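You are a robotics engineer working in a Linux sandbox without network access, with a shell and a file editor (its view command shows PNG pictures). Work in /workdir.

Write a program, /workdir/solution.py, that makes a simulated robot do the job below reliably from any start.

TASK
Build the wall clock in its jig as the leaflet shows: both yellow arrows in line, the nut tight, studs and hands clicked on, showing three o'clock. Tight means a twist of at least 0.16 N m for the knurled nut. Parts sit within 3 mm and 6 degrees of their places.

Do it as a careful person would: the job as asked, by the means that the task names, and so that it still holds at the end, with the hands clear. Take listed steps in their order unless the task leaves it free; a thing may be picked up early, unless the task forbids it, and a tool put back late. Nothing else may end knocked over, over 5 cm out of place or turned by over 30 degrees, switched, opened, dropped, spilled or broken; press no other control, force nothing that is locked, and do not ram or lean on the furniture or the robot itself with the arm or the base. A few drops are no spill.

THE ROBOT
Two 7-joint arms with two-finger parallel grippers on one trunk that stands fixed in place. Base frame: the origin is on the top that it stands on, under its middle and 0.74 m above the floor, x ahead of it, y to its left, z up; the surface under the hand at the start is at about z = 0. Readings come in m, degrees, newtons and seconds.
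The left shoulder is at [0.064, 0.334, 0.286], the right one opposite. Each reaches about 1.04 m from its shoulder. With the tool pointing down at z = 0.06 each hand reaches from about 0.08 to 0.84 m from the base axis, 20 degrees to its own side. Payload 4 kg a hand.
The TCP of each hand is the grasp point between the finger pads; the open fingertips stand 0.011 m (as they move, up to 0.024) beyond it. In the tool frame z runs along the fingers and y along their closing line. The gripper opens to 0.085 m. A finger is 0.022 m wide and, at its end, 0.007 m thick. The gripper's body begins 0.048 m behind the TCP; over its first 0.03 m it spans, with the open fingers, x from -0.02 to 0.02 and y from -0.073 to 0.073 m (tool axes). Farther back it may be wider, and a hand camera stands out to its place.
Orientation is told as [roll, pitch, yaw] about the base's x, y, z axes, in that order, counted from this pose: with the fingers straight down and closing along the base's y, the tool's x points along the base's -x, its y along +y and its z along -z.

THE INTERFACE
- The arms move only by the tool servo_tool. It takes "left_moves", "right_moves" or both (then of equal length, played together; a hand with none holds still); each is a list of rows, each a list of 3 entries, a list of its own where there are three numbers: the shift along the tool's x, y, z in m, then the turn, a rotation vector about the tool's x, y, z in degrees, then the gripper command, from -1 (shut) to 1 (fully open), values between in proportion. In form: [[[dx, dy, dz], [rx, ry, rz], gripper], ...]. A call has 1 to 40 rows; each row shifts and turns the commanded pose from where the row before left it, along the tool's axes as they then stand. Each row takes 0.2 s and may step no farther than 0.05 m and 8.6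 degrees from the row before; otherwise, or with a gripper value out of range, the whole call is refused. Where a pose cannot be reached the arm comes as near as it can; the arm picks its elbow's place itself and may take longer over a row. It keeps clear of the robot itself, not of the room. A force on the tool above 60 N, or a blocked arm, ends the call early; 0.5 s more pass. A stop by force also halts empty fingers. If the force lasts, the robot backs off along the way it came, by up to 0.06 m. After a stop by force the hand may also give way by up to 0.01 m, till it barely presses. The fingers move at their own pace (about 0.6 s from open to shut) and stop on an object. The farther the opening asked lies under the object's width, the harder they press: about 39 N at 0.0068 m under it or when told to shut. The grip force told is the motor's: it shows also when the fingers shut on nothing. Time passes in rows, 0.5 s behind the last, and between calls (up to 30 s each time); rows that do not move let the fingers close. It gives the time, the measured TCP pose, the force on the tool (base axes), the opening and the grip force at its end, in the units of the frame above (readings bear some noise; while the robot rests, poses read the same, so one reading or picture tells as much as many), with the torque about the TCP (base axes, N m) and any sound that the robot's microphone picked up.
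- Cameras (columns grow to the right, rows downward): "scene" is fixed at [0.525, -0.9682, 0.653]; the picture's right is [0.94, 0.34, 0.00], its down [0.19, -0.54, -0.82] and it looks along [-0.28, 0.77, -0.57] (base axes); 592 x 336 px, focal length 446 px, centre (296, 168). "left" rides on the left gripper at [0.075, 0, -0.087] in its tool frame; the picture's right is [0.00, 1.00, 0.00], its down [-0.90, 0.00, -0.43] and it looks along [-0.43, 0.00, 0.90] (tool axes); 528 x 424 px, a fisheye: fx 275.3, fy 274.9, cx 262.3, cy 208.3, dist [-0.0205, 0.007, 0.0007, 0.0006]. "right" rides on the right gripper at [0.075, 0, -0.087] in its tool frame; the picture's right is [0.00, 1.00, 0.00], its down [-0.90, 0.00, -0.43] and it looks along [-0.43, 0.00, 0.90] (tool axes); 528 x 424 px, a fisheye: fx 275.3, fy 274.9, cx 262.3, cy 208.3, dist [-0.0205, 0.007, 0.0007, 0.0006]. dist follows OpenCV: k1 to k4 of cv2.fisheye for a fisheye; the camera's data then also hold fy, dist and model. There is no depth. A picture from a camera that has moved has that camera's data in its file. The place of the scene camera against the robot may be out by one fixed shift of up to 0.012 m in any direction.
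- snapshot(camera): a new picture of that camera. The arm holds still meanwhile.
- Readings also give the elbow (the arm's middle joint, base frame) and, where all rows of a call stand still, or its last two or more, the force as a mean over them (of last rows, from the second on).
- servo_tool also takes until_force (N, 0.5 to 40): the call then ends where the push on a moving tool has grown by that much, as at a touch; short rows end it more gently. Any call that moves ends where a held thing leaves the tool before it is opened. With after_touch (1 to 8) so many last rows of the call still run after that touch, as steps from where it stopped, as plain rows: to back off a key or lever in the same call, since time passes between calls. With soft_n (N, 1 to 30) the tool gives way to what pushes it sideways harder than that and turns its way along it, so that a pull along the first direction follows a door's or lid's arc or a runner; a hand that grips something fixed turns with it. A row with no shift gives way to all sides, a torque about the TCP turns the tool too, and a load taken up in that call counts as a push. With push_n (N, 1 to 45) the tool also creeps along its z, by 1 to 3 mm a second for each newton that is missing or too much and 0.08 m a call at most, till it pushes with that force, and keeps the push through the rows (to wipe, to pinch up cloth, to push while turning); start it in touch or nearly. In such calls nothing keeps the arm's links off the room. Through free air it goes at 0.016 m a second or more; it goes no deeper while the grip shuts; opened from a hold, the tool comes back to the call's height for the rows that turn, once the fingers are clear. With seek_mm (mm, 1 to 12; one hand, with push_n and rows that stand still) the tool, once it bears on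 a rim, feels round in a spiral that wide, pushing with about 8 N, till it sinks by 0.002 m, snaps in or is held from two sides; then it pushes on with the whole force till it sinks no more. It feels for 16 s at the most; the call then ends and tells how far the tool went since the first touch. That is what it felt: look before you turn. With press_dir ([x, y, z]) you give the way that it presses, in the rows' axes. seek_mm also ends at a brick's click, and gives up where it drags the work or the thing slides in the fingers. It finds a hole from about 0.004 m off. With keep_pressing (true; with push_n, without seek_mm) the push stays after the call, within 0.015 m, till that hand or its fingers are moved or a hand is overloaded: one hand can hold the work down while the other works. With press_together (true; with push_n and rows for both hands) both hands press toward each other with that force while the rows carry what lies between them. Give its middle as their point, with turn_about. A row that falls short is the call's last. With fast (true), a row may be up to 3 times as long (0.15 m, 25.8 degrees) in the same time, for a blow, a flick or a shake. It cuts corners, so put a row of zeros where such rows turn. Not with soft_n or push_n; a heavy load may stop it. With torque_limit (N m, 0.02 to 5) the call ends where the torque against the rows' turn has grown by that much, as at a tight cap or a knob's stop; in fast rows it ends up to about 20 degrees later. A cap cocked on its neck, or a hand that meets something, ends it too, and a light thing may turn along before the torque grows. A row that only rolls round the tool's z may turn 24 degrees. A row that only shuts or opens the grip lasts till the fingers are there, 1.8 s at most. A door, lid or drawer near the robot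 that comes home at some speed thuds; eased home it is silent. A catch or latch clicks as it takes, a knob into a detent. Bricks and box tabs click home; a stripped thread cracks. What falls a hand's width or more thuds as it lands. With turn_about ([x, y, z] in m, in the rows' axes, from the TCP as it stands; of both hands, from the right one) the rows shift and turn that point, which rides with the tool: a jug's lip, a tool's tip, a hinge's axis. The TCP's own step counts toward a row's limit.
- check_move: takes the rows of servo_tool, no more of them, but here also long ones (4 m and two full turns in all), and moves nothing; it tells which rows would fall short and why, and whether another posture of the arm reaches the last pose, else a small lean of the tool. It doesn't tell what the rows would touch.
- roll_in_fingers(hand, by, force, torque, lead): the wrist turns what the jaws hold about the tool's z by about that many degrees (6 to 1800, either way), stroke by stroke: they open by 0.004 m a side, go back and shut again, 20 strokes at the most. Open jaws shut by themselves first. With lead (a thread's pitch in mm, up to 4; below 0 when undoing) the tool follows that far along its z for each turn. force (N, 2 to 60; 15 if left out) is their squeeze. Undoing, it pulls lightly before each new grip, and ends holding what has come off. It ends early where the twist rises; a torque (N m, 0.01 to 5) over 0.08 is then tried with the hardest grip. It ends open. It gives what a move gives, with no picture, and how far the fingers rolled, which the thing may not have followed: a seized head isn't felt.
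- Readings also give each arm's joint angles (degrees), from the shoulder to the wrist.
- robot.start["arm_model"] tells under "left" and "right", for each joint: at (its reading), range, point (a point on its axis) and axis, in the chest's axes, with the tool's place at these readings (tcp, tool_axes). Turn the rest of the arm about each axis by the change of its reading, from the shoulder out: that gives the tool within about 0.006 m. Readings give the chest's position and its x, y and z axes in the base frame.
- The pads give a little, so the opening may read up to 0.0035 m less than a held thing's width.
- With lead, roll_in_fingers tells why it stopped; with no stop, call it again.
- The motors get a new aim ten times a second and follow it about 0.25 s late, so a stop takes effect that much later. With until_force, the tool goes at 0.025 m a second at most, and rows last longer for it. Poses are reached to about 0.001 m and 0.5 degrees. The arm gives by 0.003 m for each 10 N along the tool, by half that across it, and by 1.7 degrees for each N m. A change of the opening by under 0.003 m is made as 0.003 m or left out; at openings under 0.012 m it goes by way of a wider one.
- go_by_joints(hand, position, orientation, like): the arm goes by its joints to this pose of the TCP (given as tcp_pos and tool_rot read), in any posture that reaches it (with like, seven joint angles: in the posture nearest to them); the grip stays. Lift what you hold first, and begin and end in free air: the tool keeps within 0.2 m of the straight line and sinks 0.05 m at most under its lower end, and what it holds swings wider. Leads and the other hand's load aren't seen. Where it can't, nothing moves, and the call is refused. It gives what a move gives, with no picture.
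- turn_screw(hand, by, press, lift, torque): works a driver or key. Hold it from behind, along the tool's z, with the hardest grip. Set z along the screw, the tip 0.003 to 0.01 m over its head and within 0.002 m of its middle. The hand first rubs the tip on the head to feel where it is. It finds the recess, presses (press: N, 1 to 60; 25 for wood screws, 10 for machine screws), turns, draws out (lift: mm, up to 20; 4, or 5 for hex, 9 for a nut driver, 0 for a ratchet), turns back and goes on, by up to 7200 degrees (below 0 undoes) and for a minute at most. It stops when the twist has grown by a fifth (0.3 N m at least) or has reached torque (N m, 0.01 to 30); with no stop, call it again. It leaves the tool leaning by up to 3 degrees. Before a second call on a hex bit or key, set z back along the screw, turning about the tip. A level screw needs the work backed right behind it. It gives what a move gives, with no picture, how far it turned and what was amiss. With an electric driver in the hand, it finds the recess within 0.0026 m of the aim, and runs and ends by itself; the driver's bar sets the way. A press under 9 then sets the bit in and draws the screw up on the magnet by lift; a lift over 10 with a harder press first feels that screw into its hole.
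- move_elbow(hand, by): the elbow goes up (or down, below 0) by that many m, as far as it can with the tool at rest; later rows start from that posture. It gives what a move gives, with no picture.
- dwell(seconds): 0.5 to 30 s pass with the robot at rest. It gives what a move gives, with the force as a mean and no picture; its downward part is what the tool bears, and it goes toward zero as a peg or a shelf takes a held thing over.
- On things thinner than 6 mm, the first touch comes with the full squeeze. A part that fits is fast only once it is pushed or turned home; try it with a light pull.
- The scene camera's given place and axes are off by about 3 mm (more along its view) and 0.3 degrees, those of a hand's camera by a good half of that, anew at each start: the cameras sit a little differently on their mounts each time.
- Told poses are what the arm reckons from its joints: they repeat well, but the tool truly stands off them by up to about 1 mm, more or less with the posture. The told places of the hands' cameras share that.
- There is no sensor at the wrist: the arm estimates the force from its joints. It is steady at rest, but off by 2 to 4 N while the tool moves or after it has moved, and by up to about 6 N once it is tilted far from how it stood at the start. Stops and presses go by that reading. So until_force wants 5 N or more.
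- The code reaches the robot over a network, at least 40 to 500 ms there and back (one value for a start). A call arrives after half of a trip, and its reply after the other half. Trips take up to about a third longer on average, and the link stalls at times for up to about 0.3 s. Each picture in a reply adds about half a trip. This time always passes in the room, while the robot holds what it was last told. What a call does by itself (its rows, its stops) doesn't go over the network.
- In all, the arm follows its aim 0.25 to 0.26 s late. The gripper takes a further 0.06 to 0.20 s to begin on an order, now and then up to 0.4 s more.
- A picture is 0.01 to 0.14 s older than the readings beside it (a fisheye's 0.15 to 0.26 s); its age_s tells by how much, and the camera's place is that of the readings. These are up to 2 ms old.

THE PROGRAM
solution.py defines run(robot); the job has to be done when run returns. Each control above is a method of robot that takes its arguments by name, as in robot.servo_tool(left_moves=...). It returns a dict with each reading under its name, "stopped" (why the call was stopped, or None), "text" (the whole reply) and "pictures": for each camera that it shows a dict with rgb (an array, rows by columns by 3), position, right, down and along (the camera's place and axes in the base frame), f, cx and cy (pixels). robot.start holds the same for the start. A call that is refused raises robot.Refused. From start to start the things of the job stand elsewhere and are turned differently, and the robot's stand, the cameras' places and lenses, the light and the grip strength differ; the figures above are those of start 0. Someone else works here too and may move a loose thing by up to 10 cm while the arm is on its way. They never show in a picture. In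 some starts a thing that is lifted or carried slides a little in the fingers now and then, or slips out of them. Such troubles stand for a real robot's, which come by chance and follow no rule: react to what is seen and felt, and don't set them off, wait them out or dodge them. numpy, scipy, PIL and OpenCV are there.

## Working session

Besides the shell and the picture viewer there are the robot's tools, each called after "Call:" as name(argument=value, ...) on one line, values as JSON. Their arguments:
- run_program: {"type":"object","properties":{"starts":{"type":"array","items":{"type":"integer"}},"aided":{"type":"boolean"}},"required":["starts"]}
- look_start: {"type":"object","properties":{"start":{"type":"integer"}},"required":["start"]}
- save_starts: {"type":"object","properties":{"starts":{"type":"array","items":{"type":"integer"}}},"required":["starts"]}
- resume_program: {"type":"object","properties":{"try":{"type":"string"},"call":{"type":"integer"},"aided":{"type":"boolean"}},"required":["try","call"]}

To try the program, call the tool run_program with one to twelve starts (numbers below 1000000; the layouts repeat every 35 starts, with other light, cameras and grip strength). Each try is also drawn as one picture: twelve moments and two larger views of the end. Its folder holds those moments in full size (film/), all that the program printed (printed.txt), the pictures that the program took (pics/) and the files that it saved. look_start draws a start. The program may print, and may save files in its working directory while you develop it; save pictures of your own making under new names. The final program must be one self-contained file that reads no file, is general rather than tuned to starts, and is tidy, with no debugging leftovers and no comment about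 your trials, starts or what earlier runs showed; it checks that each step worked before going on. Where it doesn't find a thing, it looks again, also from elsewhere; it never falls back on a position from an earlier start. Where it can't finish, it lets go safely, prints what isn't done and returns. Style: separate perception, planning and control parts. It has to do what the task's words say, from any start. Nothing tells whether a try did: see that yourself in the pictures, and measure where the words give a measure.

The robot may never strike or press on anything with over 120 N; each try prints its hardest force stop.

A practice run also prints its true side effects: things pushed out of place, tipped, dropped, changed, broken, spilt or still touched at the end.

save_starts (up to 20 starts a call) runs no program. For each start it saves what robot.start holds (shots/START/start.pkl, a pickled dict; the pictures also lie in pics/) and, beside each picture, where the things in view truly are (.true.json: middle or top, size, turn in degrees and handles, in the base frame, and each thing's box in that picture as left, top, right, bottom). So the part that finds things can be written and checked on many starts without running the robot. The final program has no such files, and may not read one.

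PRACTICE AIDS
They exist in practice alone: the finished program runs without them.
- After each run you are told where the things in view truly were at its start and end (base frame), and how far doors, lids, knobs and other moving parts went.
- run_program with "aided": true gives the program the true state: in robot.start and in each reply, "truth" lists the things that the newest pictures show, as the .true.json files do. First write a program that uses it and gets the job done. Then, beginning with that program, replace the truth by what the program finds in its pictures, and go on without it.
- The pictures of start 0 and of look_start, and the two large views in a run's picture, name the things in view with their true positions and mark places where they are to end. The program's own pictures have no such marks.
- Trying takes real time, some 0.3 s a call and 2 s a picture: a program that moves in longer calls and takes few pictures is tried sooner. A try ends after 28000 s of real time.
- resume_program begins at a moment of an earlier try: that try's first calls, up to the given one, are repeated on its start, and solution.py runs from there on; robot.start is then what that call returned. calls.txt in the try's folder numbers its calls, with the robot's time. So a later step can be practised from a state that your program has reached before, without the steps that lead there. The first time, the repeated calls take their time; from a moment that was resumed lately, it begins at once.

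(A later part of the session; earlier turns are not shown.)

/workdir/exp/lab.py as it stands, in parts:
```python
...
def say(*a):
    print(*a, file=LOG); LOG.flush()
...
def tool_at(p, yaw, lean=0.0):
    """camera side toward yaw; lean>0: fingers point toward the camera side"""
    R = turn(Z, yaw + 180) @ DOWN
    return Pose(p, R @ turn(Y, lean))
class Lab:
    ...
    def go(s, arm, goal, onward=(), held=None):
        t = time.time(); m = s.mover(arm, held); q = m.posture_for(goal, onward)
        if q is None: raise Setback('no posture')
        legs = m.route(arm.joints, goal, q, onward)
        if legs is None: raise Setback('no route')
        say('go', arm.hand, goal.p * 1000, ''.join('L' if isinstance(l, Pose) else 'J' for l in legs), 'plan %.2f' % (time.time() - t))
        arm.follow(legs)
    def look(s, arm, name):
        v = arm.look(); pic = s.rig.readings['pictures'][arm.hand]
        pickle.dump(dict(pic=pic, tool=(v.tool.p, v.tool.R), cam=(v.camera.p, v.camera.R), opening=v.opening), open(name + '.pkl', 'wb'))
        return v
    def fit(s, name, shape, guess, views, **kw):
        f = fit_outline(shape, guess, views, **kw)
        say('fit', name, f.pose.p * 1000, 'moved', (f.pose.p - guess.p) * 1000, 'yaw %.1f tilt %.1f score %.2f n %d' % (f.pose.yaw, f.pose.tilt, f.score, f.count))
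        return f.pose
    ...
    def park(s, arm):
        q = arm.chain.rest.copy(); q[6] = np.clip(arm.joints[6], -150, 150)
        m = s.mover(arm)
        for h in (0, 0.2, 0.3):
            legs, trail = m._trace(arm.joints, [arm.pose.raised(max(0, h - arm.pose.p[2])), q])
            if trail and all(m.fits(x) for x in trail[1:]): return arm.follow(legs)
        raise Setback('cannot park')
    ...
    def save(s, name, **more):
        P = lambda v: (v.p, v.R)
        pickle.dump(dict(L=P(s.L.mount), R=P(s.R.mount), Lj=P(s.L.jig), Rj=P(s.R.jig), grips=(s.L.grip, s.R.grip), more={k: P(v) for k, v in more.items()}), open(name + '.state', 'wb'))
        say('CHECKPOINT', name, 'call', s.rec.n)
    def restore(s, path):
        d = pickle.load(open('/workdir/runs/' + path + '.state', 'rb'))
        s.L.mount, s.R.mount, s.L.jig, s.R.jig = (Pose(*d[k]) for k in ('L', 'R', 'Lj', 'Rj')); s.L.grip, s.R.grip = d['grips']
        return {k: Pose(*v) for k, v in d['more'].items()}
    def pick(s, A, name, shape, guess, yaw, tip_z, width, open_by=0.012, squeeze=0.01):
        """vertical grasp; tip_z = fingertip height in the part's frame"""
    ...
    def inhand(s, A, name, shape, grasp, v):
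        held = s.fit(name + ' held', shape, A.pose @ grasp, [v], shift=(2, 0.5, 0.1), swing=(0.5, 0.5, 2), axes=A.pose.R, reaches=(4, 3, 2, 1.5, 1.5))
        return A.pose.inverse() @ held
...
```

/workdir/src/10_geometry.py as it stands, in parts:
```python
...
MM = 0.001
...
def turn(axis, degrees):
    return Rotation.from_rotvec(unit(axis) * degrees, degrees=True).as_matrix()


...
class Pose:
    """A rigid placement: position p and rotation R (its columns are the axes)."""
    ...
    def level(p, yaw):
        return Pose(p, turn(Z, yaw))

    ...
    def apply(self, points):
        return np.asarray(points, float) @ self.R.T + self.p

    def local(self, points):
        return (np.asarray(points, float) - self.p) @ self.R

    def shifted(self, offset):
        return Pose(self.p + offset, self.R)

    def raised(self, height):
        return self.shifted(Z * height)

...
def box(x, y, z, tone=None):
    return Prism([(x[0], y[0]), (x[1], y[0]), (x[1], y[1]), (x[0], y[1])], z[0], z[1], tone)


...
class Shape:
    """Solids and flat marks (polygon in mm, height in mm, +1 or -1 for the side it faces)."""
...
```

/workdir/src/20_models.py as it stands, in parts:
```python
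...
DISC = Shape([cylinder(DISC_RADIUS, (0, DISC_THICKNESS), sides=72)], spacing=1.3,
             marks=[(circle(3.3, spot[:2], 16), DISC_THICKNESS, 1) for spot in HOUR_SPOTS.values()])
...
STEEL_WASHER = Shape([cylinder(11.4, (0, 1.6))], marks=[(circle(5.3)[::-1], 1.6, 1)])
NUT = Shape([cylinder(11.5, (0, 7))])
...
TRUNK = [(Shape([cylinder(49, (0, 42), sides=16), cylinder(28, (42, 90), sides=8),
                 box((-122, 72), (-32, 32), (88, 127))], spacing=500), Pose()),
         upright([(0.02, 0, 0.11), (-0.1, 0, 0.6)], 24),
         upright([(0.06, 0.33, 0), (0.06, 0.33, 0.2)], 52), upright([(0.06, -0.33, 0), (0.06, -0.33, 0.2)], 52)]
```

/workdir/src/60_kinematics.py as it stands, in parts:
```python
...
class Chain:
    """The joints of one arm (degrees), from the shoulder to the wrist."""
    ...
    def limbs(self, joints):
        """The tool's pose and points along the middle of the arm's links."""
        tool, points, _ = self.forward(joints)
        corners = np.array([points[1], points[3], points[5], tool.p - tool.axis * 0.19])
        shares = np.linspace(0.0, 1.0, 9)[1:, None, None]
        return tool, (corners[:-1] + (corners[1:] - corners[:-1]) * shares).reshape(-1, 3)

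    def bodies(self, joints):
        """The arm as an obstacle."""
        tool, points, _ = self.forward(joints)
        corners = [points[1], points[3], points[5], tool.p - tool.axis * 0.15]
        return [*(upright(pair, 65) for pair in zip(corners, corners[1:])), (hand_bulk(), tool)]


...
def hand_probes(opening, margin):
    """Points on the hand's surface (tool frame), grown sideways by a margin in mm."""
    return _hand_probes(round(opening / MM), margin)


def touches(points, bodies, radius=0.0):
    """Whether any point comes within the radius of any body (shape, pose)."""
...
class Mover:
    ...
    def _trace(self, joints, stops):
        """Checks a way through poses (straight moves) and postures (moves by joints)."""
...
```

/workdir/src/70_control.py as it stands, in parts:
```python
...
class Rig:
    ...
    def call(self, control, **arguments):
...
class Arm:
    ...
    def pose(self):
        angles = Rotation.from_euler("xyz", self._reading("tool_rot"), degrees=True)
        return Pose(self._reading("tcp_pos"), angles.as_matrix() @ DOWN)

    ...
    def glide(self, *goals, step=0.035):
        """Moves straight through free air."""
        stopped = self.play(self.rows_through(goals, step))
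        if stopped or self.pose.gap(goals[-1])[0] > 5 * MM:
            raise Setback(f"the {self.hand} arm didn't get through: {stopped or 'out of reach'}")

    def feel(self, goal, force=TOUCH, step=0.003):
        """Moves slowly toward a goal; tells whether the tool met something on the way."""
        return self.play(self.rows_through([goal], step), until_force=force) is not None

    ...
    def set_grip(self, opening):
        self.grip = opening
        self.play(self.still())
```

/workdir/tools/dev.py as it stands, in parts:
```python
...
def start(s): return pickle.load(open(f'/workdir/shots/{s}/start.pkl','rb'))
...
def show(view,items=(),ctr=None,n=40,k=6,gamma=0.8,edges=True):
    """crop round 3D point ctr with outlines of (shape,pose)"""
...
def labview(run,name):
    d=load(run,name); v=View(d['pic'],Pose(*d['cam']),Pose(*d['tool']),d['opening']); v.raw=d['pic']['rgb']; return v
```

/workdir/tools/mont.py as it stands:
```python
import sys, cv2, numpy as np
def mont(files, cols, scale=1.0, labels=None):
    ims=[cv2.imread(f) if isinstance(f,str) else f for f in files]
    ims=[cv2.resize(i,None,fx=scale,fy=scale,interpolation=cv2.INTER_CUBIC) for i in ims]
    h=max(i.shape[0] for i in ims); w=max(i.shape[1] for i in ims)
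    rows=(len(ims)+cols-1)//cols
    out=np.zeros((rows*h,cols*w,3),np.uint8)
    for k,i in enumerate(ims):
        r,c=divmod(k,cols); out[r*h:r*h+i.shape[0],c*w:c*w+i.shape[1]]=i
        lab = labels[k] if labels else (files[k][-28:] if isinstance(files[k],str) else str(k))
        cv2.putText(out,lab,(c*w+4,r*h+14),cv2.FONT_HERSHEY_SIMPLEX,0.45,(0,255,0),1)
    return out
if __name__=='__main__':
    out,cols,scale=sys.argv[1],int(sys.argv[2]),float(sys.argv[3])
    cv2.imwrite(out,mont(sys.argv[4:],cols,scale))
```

```bash
cd /workdir; cat exp/a3.py exp/a4.py exp/a5.py; cat tools/dev.py tools/fake.py tools/truth.py tools/lg.sh tools/build.py; tools/lg.sh 013_start0 18 220
```

```text
def run(robot):
    b = Lab(robot); L, R = b.L, b.R
    try:
        b.calibrate(R); b.calibrate(L)
        mov = Pose.level([0.0564, -0.1654, 0], 73)
        grasp = b.pick(L, 'mov', MOVEMENT, mov, lambda p: p.yaw + 90, 0.0085, 0.056, 0.018)
        seat = L.jig.raised(0.04)
        b.go(L, (seat @ grasp.inverse()).raised(0.03), held=grasp.apply(MOVEMENT.vertices())); v = b.look(L, 'movover')
        grasp = b.inhand(L, 'mov', MOVEMENT, grasp, v); T = seat @ grasp.inverse()
        L.glide(T.raised(0.012)); L.feel(T.raised(-0.004), step=0.002); say('seat gap', (L.pose.p - T.p) * 1000)
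        L.set_grip(0.066); L.glide(L.pose.raised(0.07)); v = b.look(L, 'movin')
        movL = b.fit('movin', MOVEMENT, seat, [v]); b.park(L)
        # rubber washer
        grasp = b.pick(R, 'rub', RUBBER_WASHER, Pose([0.356, -0.302, 0.018]), 135, -0.002, 0.026, squeeze=0.003)
        b.save('rub', grasp=grasp, movL=movL)
        T = tool_at(R.jig.p + Z * 0.12, 135); b.go(R, T); v = b.look(R, 'rubover')
        grasp = b.inhand(R, 'rub', RUBBER_WASHER, grasp, v)
        mov = b.fit('mov by right', MOVEMENT, R.jig.raised(0.04), [v], shift=(3, 3, 0.1), screens=[(RUBBER_WASHER, R.pose @ grasp)])
        def over(z, off=(0, 0, 0)): return T.shifted(mov.p * [1, 1, 0] + Z * z + np.array(off) * MM - (T @ grasp).p)
        for off in ((0, 0, 0), (1, 0, 0), (-1, 0, 0), (0, 1.5, 0)):
            R.glide(over(0.094, off)); R.feel(over(0.068, off), step=0.002)
            say('TRY', off, 'washer at', ((R.pose @ grasp).p - mov.p * [1, 1, 0]) * 1000); b.look(R, f'rubtry{off[0]}{off[1]}')
            R.glide(R.pose.raised(0.094 - (R.pose @ grasp).p[2]))
            v = R.look(); grasp = b.inhand(R, 'rub', RUBBER_WASHER, grasp, v)
            mov = b.fit('mov by right', MOVEMENT, mov, [v], shift=(3, 3, 0.1), screens=[(RUBBER_WASHER, R.pose @ grasp)])
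        R.glide(over(0.094)); R.feel(over(0.0585), step=0.002); R.set_grip(0.036); R.glide(R.pose.raised(0.06)); b.look(R, 'rubon')
        b.save('rubon', mov=mov, movL=movL)
    except Setback as e:
        say('SETBACK', e)
def run(robot):
    b = Lab(robot); L, R = b.L, b.R
    st = b.restore('011_start0/rubon'); mov = st['mov']
    try:
        c = mov.p * [1, 1, 0]
        for name, w, z in (('pin', 0.0, 0.091), ('sleeve', 0.0042, 0.085), ('bush', 0.008, 0.077), ('washer', 0.014, 0.074)):
            R.set_grip(w); R.glide(tool_at(c + Z * (0.097 + 0.024), 135)); R.feel(tool_at(c + Z * (0.024 + (z - 0.008 if name != 'washer' else 0.055)), 135), step=0.001)
            say('TOUCH', name, R.pose.p[2] * 1000 - 24, 'w', R.opening); b.look(R, 'touch' + name); R.glide(tool_at(R.pose.p * [1, 1, 0] + Z * 0.125, 135))
        R.set_grip(0.06); R.glide(tool_at(c + Z * 0.135, 135)); b.look(R, 'rubdown')
        # disc
        D0 = Pose.level([0.2143, 0.0658, 0.05], 70.2)
        def grips(D, phi, w, gap):
            r = np.sqrt(0.09 ** 2 - (w / 2) ** 2) + 0.011 + gap; z = Z * (0.001 + fingertip(w))
            return [D.inverse() @ tool_at(D.p + direction(phi) * r + z, phi + 180), D.inverse() @ tool_at(D.p - direction(phi) * r + z, phi + 180)]
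        w = 0.06; phi = 175
        GL, GR = grips(D0, phi, w, 0.006)
        L.set_grip(w)
        b.go(R, tool_at([0.45, -0.2, 0.15], -10)); b.go(L, (D0 @ GL).raised(0.06)); b.go(R, (D0 @ GR).raised(0.06))
        v = b.look(L, 'discseen'); D0 = b.fit('disc', DISC, D0, [v], shift=(3, 3, 0.2), swing=(.1, .1, 2))
        L.glide((D0 @ GL).raised(0.02)); L.feel(D0 @ GL, 8); R.glide((D0 @ GR).raised(0.02)); R.feel(D0 @ GR, 8)
        b.save('atdisc', mov=mov, D0=D0, movL=st['movL'])
        def squeeze(gap, n=4, **kw):
            G = grips(D0, phi, w, gap)
            return b.rig.call('servo_tool', left_moves=L.rows(L.pose, D0 @ G[0], n), right_moves=R.rows(R.pose, D0 @ G[1], n), **kw)
        squeeze(0.001); squeeze(-0.003, 8)
        v = b.look(L, 'discgrip'); D1 = b.fit('disc gripped', DISC, D0, [v], shift=(3, 3, 0.2), swing=(.1, .1, 2))
        GL, GR = D1.inverse() @ L.pose, D1.inverse() @ R.pose
        b.both(D1, D1.raised(0.02), GL, GR, step=0.004)
        v = b.look(L, 'disclift'); b.fit('disc lifted', DISC, L.pose @ GL.inverse(), [v], shift=(3, 3, 3), swing=(2, 2, 2))
        b.both(D1.raised(0.02), D1.raised(0.055), GL, GR)
        D2 = Pose.level(c + Z * 0.105, R.jig.yaw)
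        b.both(D1.raised(0.055), D2, GL, GR)
        v = b.look(L, 'discover'); D3 = b.fit('disc over', DISC, L.pose @ GL.inverse(), [v], shift=(3, 3, 3), swing=(2, 2, 2))
        b.look(R, 'discoverR')
        b.save('discover', mov=mov, D3=D3, movL=st['movL'])
    except Setback as e:
        say('SETBACK', e)
def run(robot):
    b = Lab(robot); L, R = b.L, b.R
    st = b.restore('012_start0/atdisc'); mov = st['mov']; D0 = st['D0']
    try:
        c = (mov.p + L.jig.p - R.jig.p) * [1, 1, 0]
        def grips(D, phi, w, gap):
            r = np.sqrt(0.09 ** 2 - (w / 2) ** 2) + 0.011 + gap; z = Z * (0.001 + fingertip(w))
            return [D.inverse() @ tool_at(D.p + direction(phi) * r + z, phi + 180), D.inverse() @ tool_at(D.p - direction(phi) * r + z, phi + 180)]
        w = 0.06; phi = 175
        G = grips(D0, phi, w, -0.007)
        b.rig.call('servo_tool', left_moves=L.rows(L.pose, D0 @ G[0], 10), right_moves=R.rows(R.pose, D0 @ G[1], 10))
        def see(name, guess):
            return b.fit(name, DISC, guess, [b.look(L, name)], shift=(3, 3, 3), swing=(2, 2, 2), reaches=(6, 4, 3, 2, 1.5, 1.5))
        D1 = see('discgrip', D0)
        GL, GR = D1.inverse() @ L.pose, D1.inverse() @ R.pose
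        b.both(D1, D1.raised(0.055), GL, GR, step=0.008)
        D2 = Pose.level(c + Z * 0.105, L.jig.yaw)
        b.both(D1.raised(0.055), D2, GL, GR)
        D = see('discover', L.pose @ GL.inverse())
        for off in ((1.5, 0), (0, -1), (0, 0)):
            GL, GR = D.inverse() @ L.pose, D.inverse() @ R.pose
            T = Pose.level(c + np.array([*off, 74]) * MM, L.jig.yaw)
            b.both(D, T, GL, GR, step=0.006); D = see(f'dischover{off[0]}{off[1]}', L.pose @ GL.inverse())
            GL, GR = D.inverse() @ L.pose, D.inverse() @ R.pose
            b.both(D, T.raised(-0.026 if off == (0, 0) else -0.014), GL, GR, step=0.002, until_force=6)
            D = see(f'discdown{off[0]}{off[1]}', L.pose @ GL.inverse()); say('TRY', off, (D.p - c) * 1000)
            if off != (0, 0):
                GL, GR = D.inverse() @ L.pose, D.inverse() @ R.pose
                b.both(D, D.raised(0.078 - D.p[2]), GL, GR, step=0.004); D = see('up', L.pose @ GL.inverse())
        out = unit(L.pose.p - R.pose.p) * [1, 1, 0] * 0.013
        b.rig.call('servo_tool', left_moves=L.rows(L.pose, L.pose.shifted(out), 6), right_moves=R.rows(R.pose, R.pose.shifted(-out), 6))
        b.rig.call('servo_tool', left_moves=L.rows(L.pose, L.pose.raised(0.06), 3), right_moves=R.rows(R.pose, R.pose.raised(0.06), 3))
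        D = see('discon', D); b.park(L)
        b.save('discon', mov=mov, D=D)
    except Setback as e:
        say('SETBACK', e)
import glob, pickle, sys, json, time
for f in sorted(glob.glob('/workdir/src/[1-6]*.py')): exec(compile(open(f).read(),f,'exec'))
sys.path.insert(0,'/workdir/tools')
from mont import mont
np.set_printoptions(suppress=True,linewidth=160)
def load(run,name): return pickle.load(open(f'/workdir/runs/{run}/{name}.pkl','rb'))
def start(s): return pickle.load(open(f'/workdir/shots/{s}/start.pkl','rb'))
M0=Pose(MOUNT.p+np.array([-0.72,-0.41,-0.6])*MM, MOUNT.R@turn([0.27,-0.146,-0.04],0.31).T)
def oldview(run,name,mount=None):
    d=load(run,name); h=d['cam']
    T=Pose(d[h+'_tcp_pos'],Rotation.from_euler('xyz',d[h+'_tool_rot'],degrees=True).as_matrix()@DOWN)
    v=View(d['pic'],T@(mount or M0),T,d[h+'_width']); v.raw=d['pic']['rgb']; return v
def show(view,items=(),ctr=None,n=40,k=6,gamma=0.8,edges=True):
    """crop round 3D point ctr with outlines of (shape,pose)"""
    im=(getattr(view,'raw',None)/255. if hasattr(view,'raw') else view.rgb)[...,::-1]
    im=(255*np.clip(im/max(0.4,np.percentile(im,99.5)),0,1)**gamma).astype(np.uint8)
    if ctr is None: x0=y0=0
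    else:
        u=view.project(np.asarray(ctr,float)); x0,y0=int(np.clip(u[0],0,im.shape[1]))-n,int(np.clip(u[1],0,im.shape[0]))-n
        im=cv2.copyMakeBorder(im,n,n,n,n,0)[y0+n:y0+3*n,x0+n:x0+3*n]
    im=cv2.resize(im,None,fx=k,fy=k,interpolation=cv2.INTER_CUBIC)
    for it in items:
        e=Edges(view,it[0],it[1],1.5,sign=it[2] if len(it)>2 else None)
        if len(e.points)==0: continue
        for p,a in zip(e.pixels,e.agreement()):
            q=(p-(x0,y0)+0.5)*k-0.5
            cv2.circle(im,(int(round(q[0])),int(round(q[1]))),1 if k>=2 else 0,(0,255,0) if a>0.4 else (255,0,255),-1)
    return im
def tri(views,pix):
    A=np.zeros((3,3)); b=np.zeros(3)
    for v,u in zip(views,pix):
        d=v.ray(np.array(u,float)); M=np.eye(3)-np.outer(d,d); A+=M; b+=M@v.camera.p
    return np.linalg.solve(A,b)
def measure(make,x0,views,sig=None,reaches=(4,3,2,1.5,1.5,1.5),sign=None):
    """make(x)->list of (shape,pose); fits parameters x by edges (sample counts must not change for small steps)"""
    x=np.array(x0,float); sig=np.full(len(x),3.0) if sig is None else np.array(sig,float)
    for reach in reaches:
        H=np.diag(sig**-2.0); g=-(x-x0)/sig**2; base=make(x); alt=[make(x+np.eye(len(x))[i]*1e-4) for i in range(len(x))]
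        for j,(sh,po) in enumerate(base):
            W=po.apply(sh.points); dW=np.array([(a[j][1].apply(a[j][0].points)-W)/1e-4 if len(a[j][0].points)==len(W) else W*0 for a in alt])
            for v in views:
                e=Edges(v,sh,po,reach,[b for i,b in enumerate(base) if i!=j],sign)
                if not len(e.points): continue
                idx=np.argmin(((e.points[:,None]-W[None])**2).sum(-1),1)
                J=np.einsum('pnk,nk->np',dW[:,idx],e.gradient); w=e.weights(0.6*reach)
                H+=J.T@(J*w[:,None]); g+=J.T@(w*e.offsets)
        x+=np.linalg.solve(H,g)
    return x
def labview(run,name):
    d=load(run,name); v=View(d['pic'],Pose(*d['cam']),Pose(*d['tool']),d['opening']); v.raw=d['pic']['rgb']; return v
"""dry run of solution.py on a kinematic stand-in (pictures are the start's): catches typos"""
import sys, pickle, os, numpy as np
os.makedirs('/tmp/dry',exist_ok=True); os.chdir('/tmp/dry')
ns={}; exec(compile(open('/workdir/solution.py').read(),'solution.py','exec'),ns); globals().update({k:v for k,v in ns.items() if not k.startswith('__')})
class Fake:
    class Refused(Exception): pass
    def __init__(s,st):
        s.start=pickle.load(open(f'/workdir/shots/{st}/start.pkl','rb')); s.d=dict(s.start); s.c={h:Chain(s.start,h) for h in('left','right')}
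        s.q={h:np.array(s.start[h+'_joint angles']) for h in s.c}
    def rep(s,**k):
        for h in s.c:
            T=s.c[h].forward(s.q[h])[0]; s.d[h+'_tcp_pos']=T.p.tolist(); s.d[h+'_tool_rot']=Rotation.from_matrix(T.R@DOWN).as_euler('xyz',degrees=True).round(1).tolist(); s.d[h+'_joint angles']=s.q[h].tolist()
        s.d['time_s']=round(s.d['time_s'],1)
        return {**s.d,'text':'',**k}
    def servo_tool(s,**kw):
        for h in s.c:
            rows=kw.get(h+'_moves')
            if not rows: continue
            T=s.c[h].forward(s.q[h])[0]
            for d,r,g in rows:
                assert np.linalg.norm(d)<=0.05 and np.linalg.norm(r)<=8.6 and len(rows)<=40
                T=T@Pose(d,Rotation.from_rotvec(r,degrees=True).as_matrix()); s.d[h+'_width']=(g+1)/2*0.085
                q=s.c[h].track(s.q[h],T)
                if q is not None: s.q[h]=q
        s.d['time_s']+=0.5+0.2*len(kw.get('left_moves') or kw.get('right_moves'))
        return s.rep()
    def go_by_joints(s,hand,position,orientation,like):
        s.d['time_s']+=max(2.6,np.abs(s.q[hand]-like).max()/20); s.q[hand]=np.array(like); return s.rep()
    def __getattr__(s,n): return lambda **k: s.rep()
f=Fake(int(sys.argv[1]) if len(sys.argv)>1 else 0)
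import re
for run in sys.argv[2:]:
    for line in open(f'/workdir/runs/{run}/log.txt'):
        for h,w,q in re.findall(r' ([lr]) n=\d+ .*?w=(\S+) .*?q=\[([^]]*)\]',line):
            h={'l':'left','r':'right'}[h]; f.q[h]=np.array(q.split(),float); f.d[h+'_width']=float(w)
    f.d['time_s']=1.0; f.start=f.rep()
ns['run'](f)
import json,sys,pickle
def things(s):
    out={}
    for c in ('scene','left','right'):
        for t in json.load(open(f'/workdir/shots/{s}/pics/000_{c}.true.json'))['things']:
            out[(t['name'],tuple(t['centre']))]=t
    return sorted(out.values(),key=lambda t:t['name'])
if __name__=='__main__':
    for s in range(35):
        T=things(s)
        d=pickle.load(open(f'/workdir/shots/{s}/start.pkl','rb'))
        print('---',s,'L',d['left_tcp_pos'],d['left_tool_rot'],'R',d['right_tcp_pos'],d['right_tool_rot'],'chest',d['chest position'])
        print('   ', ' | '.join(f"{t['name'][:9]} {t['centre']} y{t['yaw']:.0f} t{t['tilt']}" for t in T if 'stud' not in t['name']))
        print('   gold', [t['tilt'] for t in T if 'gold' in t['name']],'white',[t['tilt'] for t in T if 'white' in t['name']])
#!/bin/bash
# lg.sh run [from-call]: short log
awk -v from="${2:-0}" '/^  #/{split($1,a,"#"); on=(a[2]+0>=from)} on||from==0{print}' /workdir/runs/$1/log.txt | grep -v 'snapshot' | sed -E "s/(left|right) joints allow a turn about the tool's z of: \[[^]]*\]( \| )?//g; s/ q=\[[^]]*\]//g; s/stopped in row ([0-9]+) \((left|right) hand\): the force on the tool changed by as much as was asked; the commanded pose now lies on the row's line, as far along as the tool got/STOP\1/g; s/servo_tool //; s/ +/ /g" | grep -v -E '^ TEXT ?(STOP[0-9]*)?$' | cut -c1-${3:-330}
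"""build.py [exp files...]: concatenates src (and experiment files) into solution.py"""
import sys, glob
files=sorted(glob.glob('/workdir/src/[0-9]*.py'))
out=''.join(open(f).read() for f in files)
for f in sys.argv[1:]: out+='\n\n'+open(f).read()
open('/workdir/solution.py','w').write(out)
compile(out,'solution.py','exec'); print(len(out.splitlines()),'lines')
 #18 {} t=207.8 l n=1 p=[239.6 -81.4 94.3] r=[-0.7, -0.8, 150.4] F=[-9.1, 3.9, -1.0] M=[-0.3, -0.06, -0.06] w=0.0603 g=1.8 r n=1 p=[ 405.7 -176.2 94.5] r=[-0.3, 0.7, 150.6] F=[9.8, -5.7, -0.9] M=[0.23, 0.06, -0.32] w=0.0
fit dischover00 [ 322.45 -128.41 73.77] moved [ 0. 0.07 -0.26] yaw 45.1 tilt 0.1 score 0.91 n 349
 #20 {'until_force': 6} t=211.4 l n=13 p=[239.9 -81.9 72.1] r=[-0.6, -0.7, 150.5] F=[-1.6, 2.3, 1.7] M=[-0.35, -0.34, 0.04] w=0.06 g=0.1 r n=13 p=[ 406.2 -176.2 72.6] r=[-0.4, 0.9, 150.7] F=[2.4, -3.2, 1.4] M=[0.19, 0.07
fit discdown00 [ 323.07 -128.79 51.9 ] moved [0.23 0.03 0.16] yaw 45.2 tilt 0.2 score 0.91 n 345
TRY (0, 0) [ 0.81 -0.05 51.9 ]
 #22 {} t=213.5 l n=6 p=[228.4 -75.6 71.7] r=[-0.6, -0.7, 150.5] F=[1.9, 0.5, 0.3] M=[-0.25, 0.16, -0.04] w=0.06 g=0.0 r n=6 p=[ 417.5 -183.3 72.9] r=[-0.4, 0.8, 150.7] F=[-0.2, -2.1, 2.0] M=[0.04, -0.01, -0.19] w=0.0609
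 #23 {} t=214.8 l n=3 p=[228.6 -75.1 132.3] r=[-0.6, -0.6, 150.6] F=[-0.4, 0.7, -1.0] M=[-0.34, -0.28, 0.07] w=0.06 g=0.0 r n=3 p=[ 417.6 -182.5 133.7] r=[-0.5, 0.9, 150.8] F=[0.4, -1.0, 0.3] M=[-0.01, -0.07, -0.15] w=0.
fit discon [ 323.01 -128.9 51.49] moved [-0.07 -0.11 -0.41] yaw 45.2 tilt 0.1 score 0.83 n 373
SETBACK cannot park
```

View /workdir/start0/pics/000_scene.png

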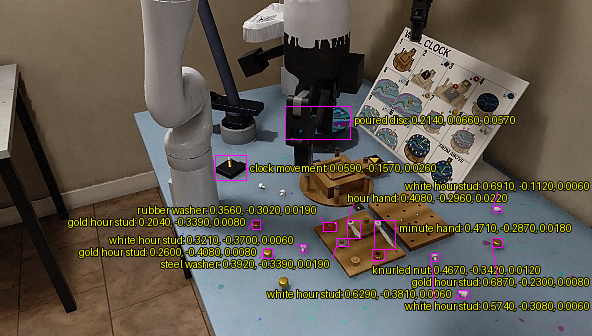

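```bash
cd /workdir; cat > exp/a6.py <<'EOF'
def run(robot):
    b = Lab(robot); L, R = b.L, b.R
    st = b.restore('012_start0/atdisc'); mov = st['mov']
    try:
        L.glide(L.pose.raised(0.05)); R.glide(R.pose.shifted([0.08, -0.12, 0.02])); b.park(L)
        D = Pose.level(mov.p * [1, 1, 0] + Z * 0.052, R.jig.yaw); b.fix['disc'] = (DISC, D); 
        b.go(R, tool_at(D.p * [1, 1, 0] + Z * 0.135, 135)); D = b.fit('disc', DISC, D, [b.look(R, 'disc')], shift=(3, 3, 0.1), swing=(.1, .1, 3))
        grasp = b.pick(R, 'steel', STEEL_WASHER, Pose([0.392, -0.339, 0.018]), 135, -0.0015, 0.0228, squeeze=0.003)
        T = tool_at(D.p * [1, 1, 0] + Z * 0.12, 135); b.go(R, T); v = b.look(R, 'steelover')
        grasp = b.inhand(R, 'steel', STEEL_WASHER, grasp, v)
        D = b.fit('disc', DISC, D, [v], shift=(3, 3, 0.1), swing=(.1, .1, 3))
        def over(z, off=(0, 0, 0)): return T.shifted(D.p * [1, 1, 0] + Z * z + np.array(off) * MM - (T @ grasp).p)
        for off in ((1.2, 0, 0), (0, -0.7, 0), (0, 0, 0)):
            R.glide(over(0.080, off)); R.feel(over(0.0685, off), step=0.002)
            say('TRY', off, 'washer at', ((R.pose @ grasp).p - D.p * [1, 1, 0]) * 1000); b.look(R, f'steeltry{off[0]}{off[1]}')
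            if off != (0, 0, 0):
                R.glide(R.pose.raised(0.082 - (R.pose @ grasp).p[2]))
                v = R.look(); grasp = b.inhand(R, 'steel', STEEL_WASHER, grasp, v)
        R.set_grip(0.034); R.glide(R.pose.raised(0.045)); b.look(R, 'steelon')
        grasp = b.pick(R, 'nut', NUT, Pose([0.467, -0.342, 0.008]), 135, 0.0015, 0.023, squeeze=0.003)
        T = tool_at(D.p * [1, 1, 0] + Z * 0.12, 135); b.go(R, T); v = b.look(R, 'nutover')
        grasp = b.inhand(R, 'nut', NUT, grasp, v)
        D = b.fit('disc', DISC, D, [v], shift=(3, 3, 0.1), swing=(.1, .1, 3))
        b.save('nutover', D=D, grasp=grasp)
        R.glide(over(0.080)); R.feel(over(0.066), step=0.001); say('nut at', ((R.pose @ grasp).p - D.p * [1, 1, 0]) * 1000); b.look(R, 'nuton')
        b.save('nuton', D=D, grasp=grasp)
        for i in range(3):
            b.rig.call('roll_in_fingers', hand='right', by=720, force=15, torque=0.2, lead=1.0)
            v = b.look(R, f'nutroll{i}'); b.fit('disc', DISC, D, [v], shift=(3, 3, 0.1), swing=(.1, .1, 5))
            b.fit('nut', NUT, Pose(D.p * [1, 1, 0] + Z * 0.072), [v], shift=(.5, .5, 4))
    except Setback as e:
        say('SETBACK', e)
EOF
python3 tools/build.py exp/lab.py exp/a6.py; python3 tools/fake.py 0 013_start0; tail -5 /tmp/dry/log.txt | cut -c1-200
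```

```text
1017 lines
  #1 servo_tool {} t=1.9 l n=2 p=[225.58 -76.14 182.49] r=[-0.7, -0.4, 149.6] F=[0.0, 0.0, 0.0] M=[0.0, 0.0, 0.0] w=0.06 g=0.2 q=[ 63  26  -8  98   4  57 -41] 
     TEXT 
  #2 servo_tool {} t=3.4 r n=5 p=[ 499.02 -300.46  157.38] r=[-0.9, 0.8, 151.1] F=[0.0, 0.0, 0.0] M=[0.0, 0.0, 0.0] w=0.06 g=0.0 q=[ 27  29  34 103 -20  53 -13] 
     TEXT 
SETBACK cannot park
```

```bash
cd /workdir; cat > /tmp/d1.py <<'EOF'
exec(open('/workdir/tools/dev.py').read())
s=start(0); c=Chain(s,'left')
q=np.array([63,26,-8,98,4,57,-41.]); r=np.array([0,-8,0,62,0,105,-41.])
print(c.limits, c.shoulder)
for t in np.linspace(0,1,11):
    x=q+(r-q)*t; T,pts=c.limbs(x)
    print(t, T.p, [touches(pts,[b],0.058) for b in TRUNK], [touches(T.apply(hand_probes(0.06,2)),[b],0.008) for b in TRUNK])
EOF
python3 /tmp/d1.py
```

```text
[[-175.  175.]
 [-126.  126.]
 [-175.  175.]
 [   2.  145.]
 [-175.  175.]
 [-117.  117.]
 [-175.  175.]] [0.060066   0.32988799 0.2859    ]
0.0 [ 0.21834826 -0.07960651  0.18101981] [False, False, False, False] [False, False, False, False]
0.1 [ 0.27198789 -0.06420286  0.22389476] [False, False, False, False] [False, False, False, False]
0.2 [ 0.32079975 -0.0383858   0.2680659 ] [False, False, False, False] [False, False, False, False]
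0.30000000000000004 [ 0.36268417 -0.00336485  0.31296698] [False, False, False, False] [False, False, False, False]
0.4 [0.39583918 0.03921663 0.35801422] [False, False, False, False] [False, False, False, False]
0.5 [0.41885059 0.08735442 0.40261412] [False, False, False, False] [False, False, False, False]
0.6000000000000001 [0.43076443 0.13877491 0.44617138] [False, False, False, False] [False, False, False, False]
0.7000000000000001 [0.43113786 0.19104089 0.48809695] [False, False, False, False] [False, False, False, False]
0.8 [0.42006588 0.24166678 0.52781619] [False, False, False, False] [False, False, False, False]
0.9 [0.39818218 0.28823756 0.56477691] [False, False, False, False] [False, False, False, False]
1.0 [0.36663358 0.32852588 0.59845728] [False, False, False, False] [False, False, False, False]
```

```bash
cd /workdir; cat > /tmp/d1.py <<'EOF'
exec(open('/workdir/tools/dev.py').read())
s=start(0); c=Chain(s,'left'); cr=Chain(s,'right')
q=np.array([63,26,-8,98,4,57,-41.]); r=np.array([0,-8,0,62,0,105,-41.])
B=cr.bodies(np.array([27,29,34,103,-20,53,-13.]))
J=Pose.level([0.3245, -0.128, 0], 45)
leaf = Pose(J.apply([0.183, 0.033, 0]), J.R @ turn(Y, 30))
B+=[(Shape([box((420, 600), (-2000, 2000), (0, 2000)), box((-2000, 2000), (770, 900), (0, 2000))], spacing=5000), J),(Shape([box((-8, 60), (-215, 215), (0, 320))], spacing=5000), leaf)]
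for t in np.linspace(0,1,11):
    x=q+(r-q)*t; T,pts=c.limbs(x)
    print(t, T.p, [touches(pts,[b],0.058) for b in B], [touches(T.apply(hand_probes(0.06,2)),[b],0.008) for b in B], J.local(T.apply(hand_probes(0.06,2))).max(0))
EOF
python3 /tmp/d1.py
```

```text
0.0 [ 0.21834826 -0.07960651  0.18101981] [False, False, False, False, False, False] [False, False, False, False, False, False] [0.03392347 0.18115071 0.35682271]
0.1 [ 0.27198789 -0.06420286  0.22389476] [False, False, False, False, False, False] [False, False, False, False, False, False] [0.08835641 0.15983115 0.40041811]
0.2 [ 0.32079975 -0.0383858   0.2680659 ] [False, False, False, False, False, False] [False, False, False, False, False, False] [0.14862728 0.1485081  0.44732138]
0.30000000000000004 [ 0.36268417 -0.00336485  0.31296698] [False, False, False, False, False, False] [False, False, False, False, False, False] [0.20809373 0.1471271  0.49561699]
0.4 [0.39583918 0.03921663 0.35801422] [False, False, False, False, False, False] [False, False, False, False, False, False] [0.26419008 0.15798327 0.54377674]
0.5 [0.41885059 0.08735442 0.40261412] [False, False, False, False, False, False] [False, False, False, False, False, False] [0.31445952 0.18085593 0.59119892]
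0.6000000000000001 [0.43076443 0.13877491 0.44617138] [False, False, False, False, False, False] [False, False, False, False, False, False] [0.36185326 0.21210841 0.63728046]
0.7000000000000001 [0.43113786 0.19104089 0.48809695] [False, False, False, False, False, False] [False, False, False, False, False, False] [0.39947061 0.25022951 0.6814255 ]
0.8 [0.42006588 0.24166678 0.52781619] [False, False, False, False, False, False] [False, False, False, False, True, False] [0.42561299 0.29331866 0.72305391]
0.9 [0.39818218 0.28823756 0.56477691] [False, False, False, False, False, False] [False, False, False, False, True, False] [0.43909416 0.34019831 0.76160967]
1.0 [0.36663358 0.32852588 0.59845728] [False, False, False, False, False, False] [False, False, False, False, True, False] [0.43926707 0.38912154 0.79656886]
```

```bash
cd /workdir; python3 - <<'EOF'
s=open('exp/lab.py').read()
s=s.replace("""        for h in (0, 0.2, 0.3):
            legs, trail = m._trace(arm.joints, [arm.pose.raised(max(0, h - arm.pose.p[2])), q])""","""        for q2, h in itertools.product((-8, -20), (0, 0.2, 0.3)):
            q[1] = q2; q[3] = 54 - q2 * 1.5
            legs, trail = m._trace(arm.joints, [arm.pose.raised(max(0, h - arm.pose.p[2])), q])""")
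open('exp/lab.py','w').write(s)
EOF
python3 tools/build.py exp/lab.py exp/a6.py; python3 tools/fake.py 0 013_start0; tail -5 /tmp/dry/log.txt | cut -c1-200
```

```text
1018 lines
  #49 roll_in_fingers {'by': 720, 'force': 15, 'torque': 0.2, 'lead': 1.0} t=45.6 r n=0 p=[ 322.76 -127.84   91.29] r=[-0.0, -0.0, -45.0] F=[0.0, 0.0, 0.0] M=[0.0, 0.0, 0.0] w=0.02 g=0.0 q=[ 32  24  -
     TEXT 
  #50 snapshot {'camera': 'right'} t=45.6 
fit disc [ 323.07 -128.34   51.99] moved [ 0.36 -0.55  0.  ] yaw 44.4 tilt 0.0 score 0.13 n 374
fit nut [ 322.71 -127.78   71.64] moved [-0.    0.01 -0.36] yaw -0.0 tilt 0.0 score 0.06 n 18
```

Call:
resume_program(try="runs/013_start0", call=124, aided=true)

```text
start 0: the program ran to its end; ended at 403 s after 50 calls; force stops 0; side effects: none; picture: runs/014_start0/film.png
truly, at the start (base frame, m): clock movement middle [0.059, -0.157, 0.026], turned -17.0 degrees; rubber washer middle [0.356, -0.302, 0.019], turned -45.0 degrees; poured disc middle [0.214, 0.066, 0.057], turned -20.0 degrees; steel washer middle [0.392, -0.339, 0.019], turned -45.0 degrees; knurled nut middle [0.467, -0.342, 0.012], turned 41.0 degrees; hour hand middle [0.408, -0.296, 0.022], turned -51.0 degrees; minute hand middle [0.471, -0.287, 0.018], turned -135.0 degrees; gold hour stud middle [0.26, -0.408, 0.008], turned -149.0 degrees; white hour stud middle [0.216, -0.215, 0.006], turned -86.0 degrees; white hour stud middle [0.629, -0.381, 0.006], turned 169.0 degrees; gold hour stud middle [0.204, -0.339, 0.008], turned 172.0 degrees; white hour stud middle [0.434, -0.006, 0.006], turned 36.0 degrees; white hour stud middle [0.321, -0.37, 0.006], turned -72.0 degrees; gold hour stud middle [0.687, -0.23, 0.008], turned -142.0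 degrees; white hour stud middle [0.691, -0.112, 0.006], turned 11.0 degrees; white hour stud middle [0.574, -0.308, 0.006], turned -75.0 degrees
truly, at the end (base frame, m): clock movement middle [0.33, -0.123, 0.066], turned -46.0 degrees; poured disc middle [0.324, -0.129, 0.059], turned -46.0 degrees; steel washer middle [0.324, -0.128, 0.067], turned -41.0 degrees; knurled nut middle [0.324, -0.129, 0.074], turned 69.0 degrees; hour hand middle [0.408, -0.296, 0.022], turned -51.0 degrees; minute hand middle [0.471, -0.287, 0.018], turned -135.0 degrees; gold hour stud middle [0.26, -0.408, 0.008], turned -149.0 degrees; white hour stud middle [0.216, -0.215, 0.006], turned -86.0 degrees; white hour stud middle [0.629, -0.381, 0.006], turned 169.0 degrees; gold hour stud middle [0.204, -0.339, 0.008], turned 172.0 degrees; white hour stud middle [0.434, -0.006, 0.006], turned 36.0 degrees; white hour stud middle [0.321, -0.37, 0.006], turned -72.0 degrees; gold hour stud middle [0.687, -0.23, 0.008], turned -142.0 degrees; white hour stud middle [0.691, -0.112, 0.006], turned 11.0 degrees; white hour stud middle [0.574, -0.308, 0.006], turned -75.0 degrees; gold hour stud middle [0.316, -0.467, 0.008], turned 51.0 degrees
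```

```bash
cd /workdir; tools/lg.sh 014_start0 10 420 | grep -v '^ #[0-9]* {} '; ls runs/014_start0
```

```text
 #11 {'until_force': 8} t=234.8 r n=6 p=[ 393.1 -339.2 39.7] r=[0.0, -0.1, -45.1] F=[-0.3, -1.8, 0.5] M=[0.15, -0.01, -0.17] w=0.0348 g=0.2 
go right [ 323.06 -129.16 120. ] LLL plan 0.02
fit steel held [ 323.16 -129.19 97.64] moved [ 0.53 -0.4 -0.01] yaw 0.5 tilt 0.3 score 0.75 n 60
fit disc [ 322.95 -129.03 52.14] moved [-0.11 0.13 0.03] yaw 45.9 tilt 0.0 score 0.77 n 416
 #17 {'until_force': 6.0} t=242.4 r n=6 p=[ 324.1 -128.7 90.7] r=[-0.1, -0.1, -45.1] F=[0.3, -2.3, 0.5] M=[0.11, 0.19, -0.22] w=0.0228 g=17.5 
TRY (1.2, 0, 0) washer at [ 1.61 -0.06 68.54]
fit steel held [ 324.51 -129.14 82.23] moved [-0.08 0.03 -0.01] yaw 0.6 tilt 0.4 score 0.74 n 60
 #22 {'until_force': 6.0} t=246.5 r n=6 p=[ 323.2 -129.4 91.2] r=[0.1, -0.1, -45.1] F=[-0.1, 0.1, 0.9] M=[0.11, -0.29, -0.08] w=0.0228 g=18.0 
TRY (0, -0.7, 0) washer at [ 0.69 -0.68 69.03]
fit steel held [ 323.73 -130.43 82.02] moved [ 0.12 0.11 -0.01] yaw 0.6 tilt 0.5 score 0.76 n 61
 #27 {'until_force': 6.0} t=250.6 r n=6 p=[ 323. -128.8 91.7] r=[0.1, -0.3, -45.1] F=[3.0, -2.6, 2.0] M=[0.14, 0.06, -0.07] w=0.0228 g=18.1 
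TRY (0, 0, 0) washer at [ 0.67 -0.02 69.52]
go right [ 467. -342. 88.29] LLL plan 0.02
fit nut [ 466.93 -342.65 7.92] moved [-0.07 -0.65 -0.08] yaw -0.4 tilt 0.0 score 0.82 n 58
 #37 {'until_force': 8} t=261.4 r n=5 p=[ 467.6 -342. 33.6] r=[0.1, 0.0, -45.0] F=[-0.4, -2.0, 0.9] M=[0.25, -0.09, -0.07] w=0.0351 g=0.1 
go right [ 322.95 -129.03 120. ] LLL plan 0.02
fit nut held [ 323.73 -128.96 93.71] moved [ 0.32 0.02 -0.01] yaw -0.5 tilt 0.5 score 0.60 n 47
fit disc [ 323.77 -128.66 52.28] moved [0.82 0.37 0.14] yaw 45.8 tilt 0.0 score 0.75 n 417
CHECKPOINT nutover call 41
 #43 {'until_force': 6.0} t=270.2 r n=14 p=[ 323.8 -128.8 99.4] r=[0.1, 0.0, -45.0] F=[1.0, -1.9, 0.5] M=[0.05, 0.17, -0.04] w=0.024 g=17.6 STOP10
nut at [ 0.29 0. 73.21]
CHECKPOINT nuton call 44
 #45 roll_in_fingers {'by': 720, 'force': 15, 'torque': 0.2, 'lead': 1.0} t=318.9 r n=0 p=[ 324.1 -129. 98.5] r=[0.7, -0.2, 135.3] F=[-0.5, -0.8, -0.2] M=[-0.01, -0.01, 0.0] w=0.0357 g=0.0 
 TEXT fingers rolled: 720.0 | strokes: 5
fit disc [ 323.47 -129.51 52.23] moved [-0.3 -0.85 -0.05] yaw 46.0 tilt 0.0 score 0.81 n 365
fit nut [ 323.55 -128.91 71.58] moved [-0.22 -0.25 -0.42] yaw -2.2 tilt 0.0 score 0.63 n 58
 #47 roll_in_fingers {'by': 720, 'force': 15, 'torque': 0.2, 'lead': 1.0} t=353.6 r n=0 p=[ 324.8 -128.7 101.6] r=[0.8, -0.5, 164.7] F=[3.3, -2.3, 0.7] M=[0.3, 0.2, -0.22] w=0.006 g=36.8 the grip shut on nothing
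 TEXT fingers rolled: 330.0 | strokes: 3 | stopped: the grip shut on nothing
fit disc [ 323.47 -128.65 52.07] moved [-0.3 0.01 -0.21] yaw 46.1 tilt 0.0 score 0.79 n 395
fit nut [ 323.74 -128.59 71.54] moved [-0.03 0.07 -0.46] yaw -0.5 tilt 0.0 score 0.51 n 13
 #49 roll_in_fingers {'by': 720, 'force': 15, 'torque': 0.2, 'lead': 1.0} t=402.8 r n=0 p=[ 323.8 -128.7 103.6] r=[-0.5, 0.6, -15.3] F=[-0.4, -3.1, 0.1] M=[0.31, -0.04, -0.08] w=0.0129 g=0.0 
 TEXT fingers rolled: 720.0 | strokes: 5
fit disc [ 324.86 -128.96 52.33] moved [ 1.08 -0.3 0.05] yaw 45.1 tilt 0.1 score 0.77 n 383
fit nut [ 324.1 -128.51 72.61] moved [0.33 0.15 0.61] yaw -0.4 tilt 0.0 score 0.76 n 19
calls.txt
disc.pkl
film
film.png
log.txt
nut_seen.pkl
nuton.pkl
nuton.state
nutover.pkl
nutover.state
nutroll0.pkl
nutroll1.pkl
nutroll2.pkl
pics
printed.txt
solution.py
steel_seen.pkl
steelon.pkl
steelover.pkl
steeltry0-0.7.pkl
steeltry00.pkl
steeltry1.20.pkl
```

```bash
cd /workdir; tools/lg.sh 014_start0 36 300 | head -12; cat > /tmp/d2.py <<'EOF'
exec(open('/workdir/tools/dev.py').read())
ims=[]
for n in ['steelover','steeltry1.20','steelon','nutover','nuton','nutroll0','nutroll1','nutroll2']:
    v=labview('014_start0',n); ims.append(show(v,[],ctr=v.tool.apply([0,0,0.025]) if n!='steelon' else [0.3235,-0.129,0.07],n=55,k=4))
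cv2.imwrite('/workdir/v/a.png',np.vstack([np.hstack(ims[:4]),np.hstack(ims[4:])]))
EOF
python3 /tmp/d2.py
```

```text
 #36 {} t=259.7 r n=2 p=[ 466.5 -342.5 47.9] r=[-0.3, 0.2, -45.1] F=[0.9, -2.0, 1.3] M=[0.11, 0.18, 0.05] w=0.0351 g=0.1 
 #37 {'until_force': 8} t=261.4 r n=5 p=[ 467.6 -342. 33.6] r=[0.1, 0.0, -45.0] F=[-0.4, -2.0, 0.9] M=[0.25, -0.09, -0.07] w=0.0351 g=0.1 
 #38 {} t=262.6 r n=1 p=[ 467.7 -342. 34.1] r=[0.1, -0.1, -45.0] F=[-0.2, -2.0, 1.0] M=[0.28, -0.02, -0.14] w=0.024 g=18.7 
 #39 {} t=263.7 r n=2 p=[ 466.7 -342.3 94.4] r=[0.2, -0.1, -45.0] F=[1.0, -0.7, 1.5] M=[-0.03, 0.26, -0.05] w=0.024 g=18.5 
go right [ 322.95 -129.03 120. ] LLL plan 0.02
 #40 {} t=266.5 r n=10 p=[ 323.6 -129.1 119.9] r=[-0.1, 0.2, -45.0] F=[-0.4, -3.4, 0.3] M=[0.27, -0.13, -0.26] w=0.024 g=18.0 
fit nut held [ 323.73 -128.96 93.71] moved [ 0.32 0.02 -0.01] yaw -0.5 tilt 0.5 score 0.60 n 47
fit disc [ 323.77 -128.66 52.28] moved [0.82 0.37 0.14] yaw 45.8 tilt 0.0 score 0.75 n 417
CHECKPOINT nutover call 41
 #42 {} t=267.6 r n=1 p=[ 323.9 -128.9 105.6] r=[0.2, 0.0, -45.0] F=[-0.4, -1.9, 0.8] M=[0.15, -0.03, -0.1] w=0.024 g=18.9 
 #43 {'until_force': 6.0} t=270.2 r n=14 p=[ 323.8 -128.8 99.4] r=[0.1, 0.0, -45.0] F=[1.0, -1.9, 0.5] M=[0.05, 0.17, -0.04] w=0.024 g=17.6 STOP10
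nut at [ 0.29 0. 73.21]
```

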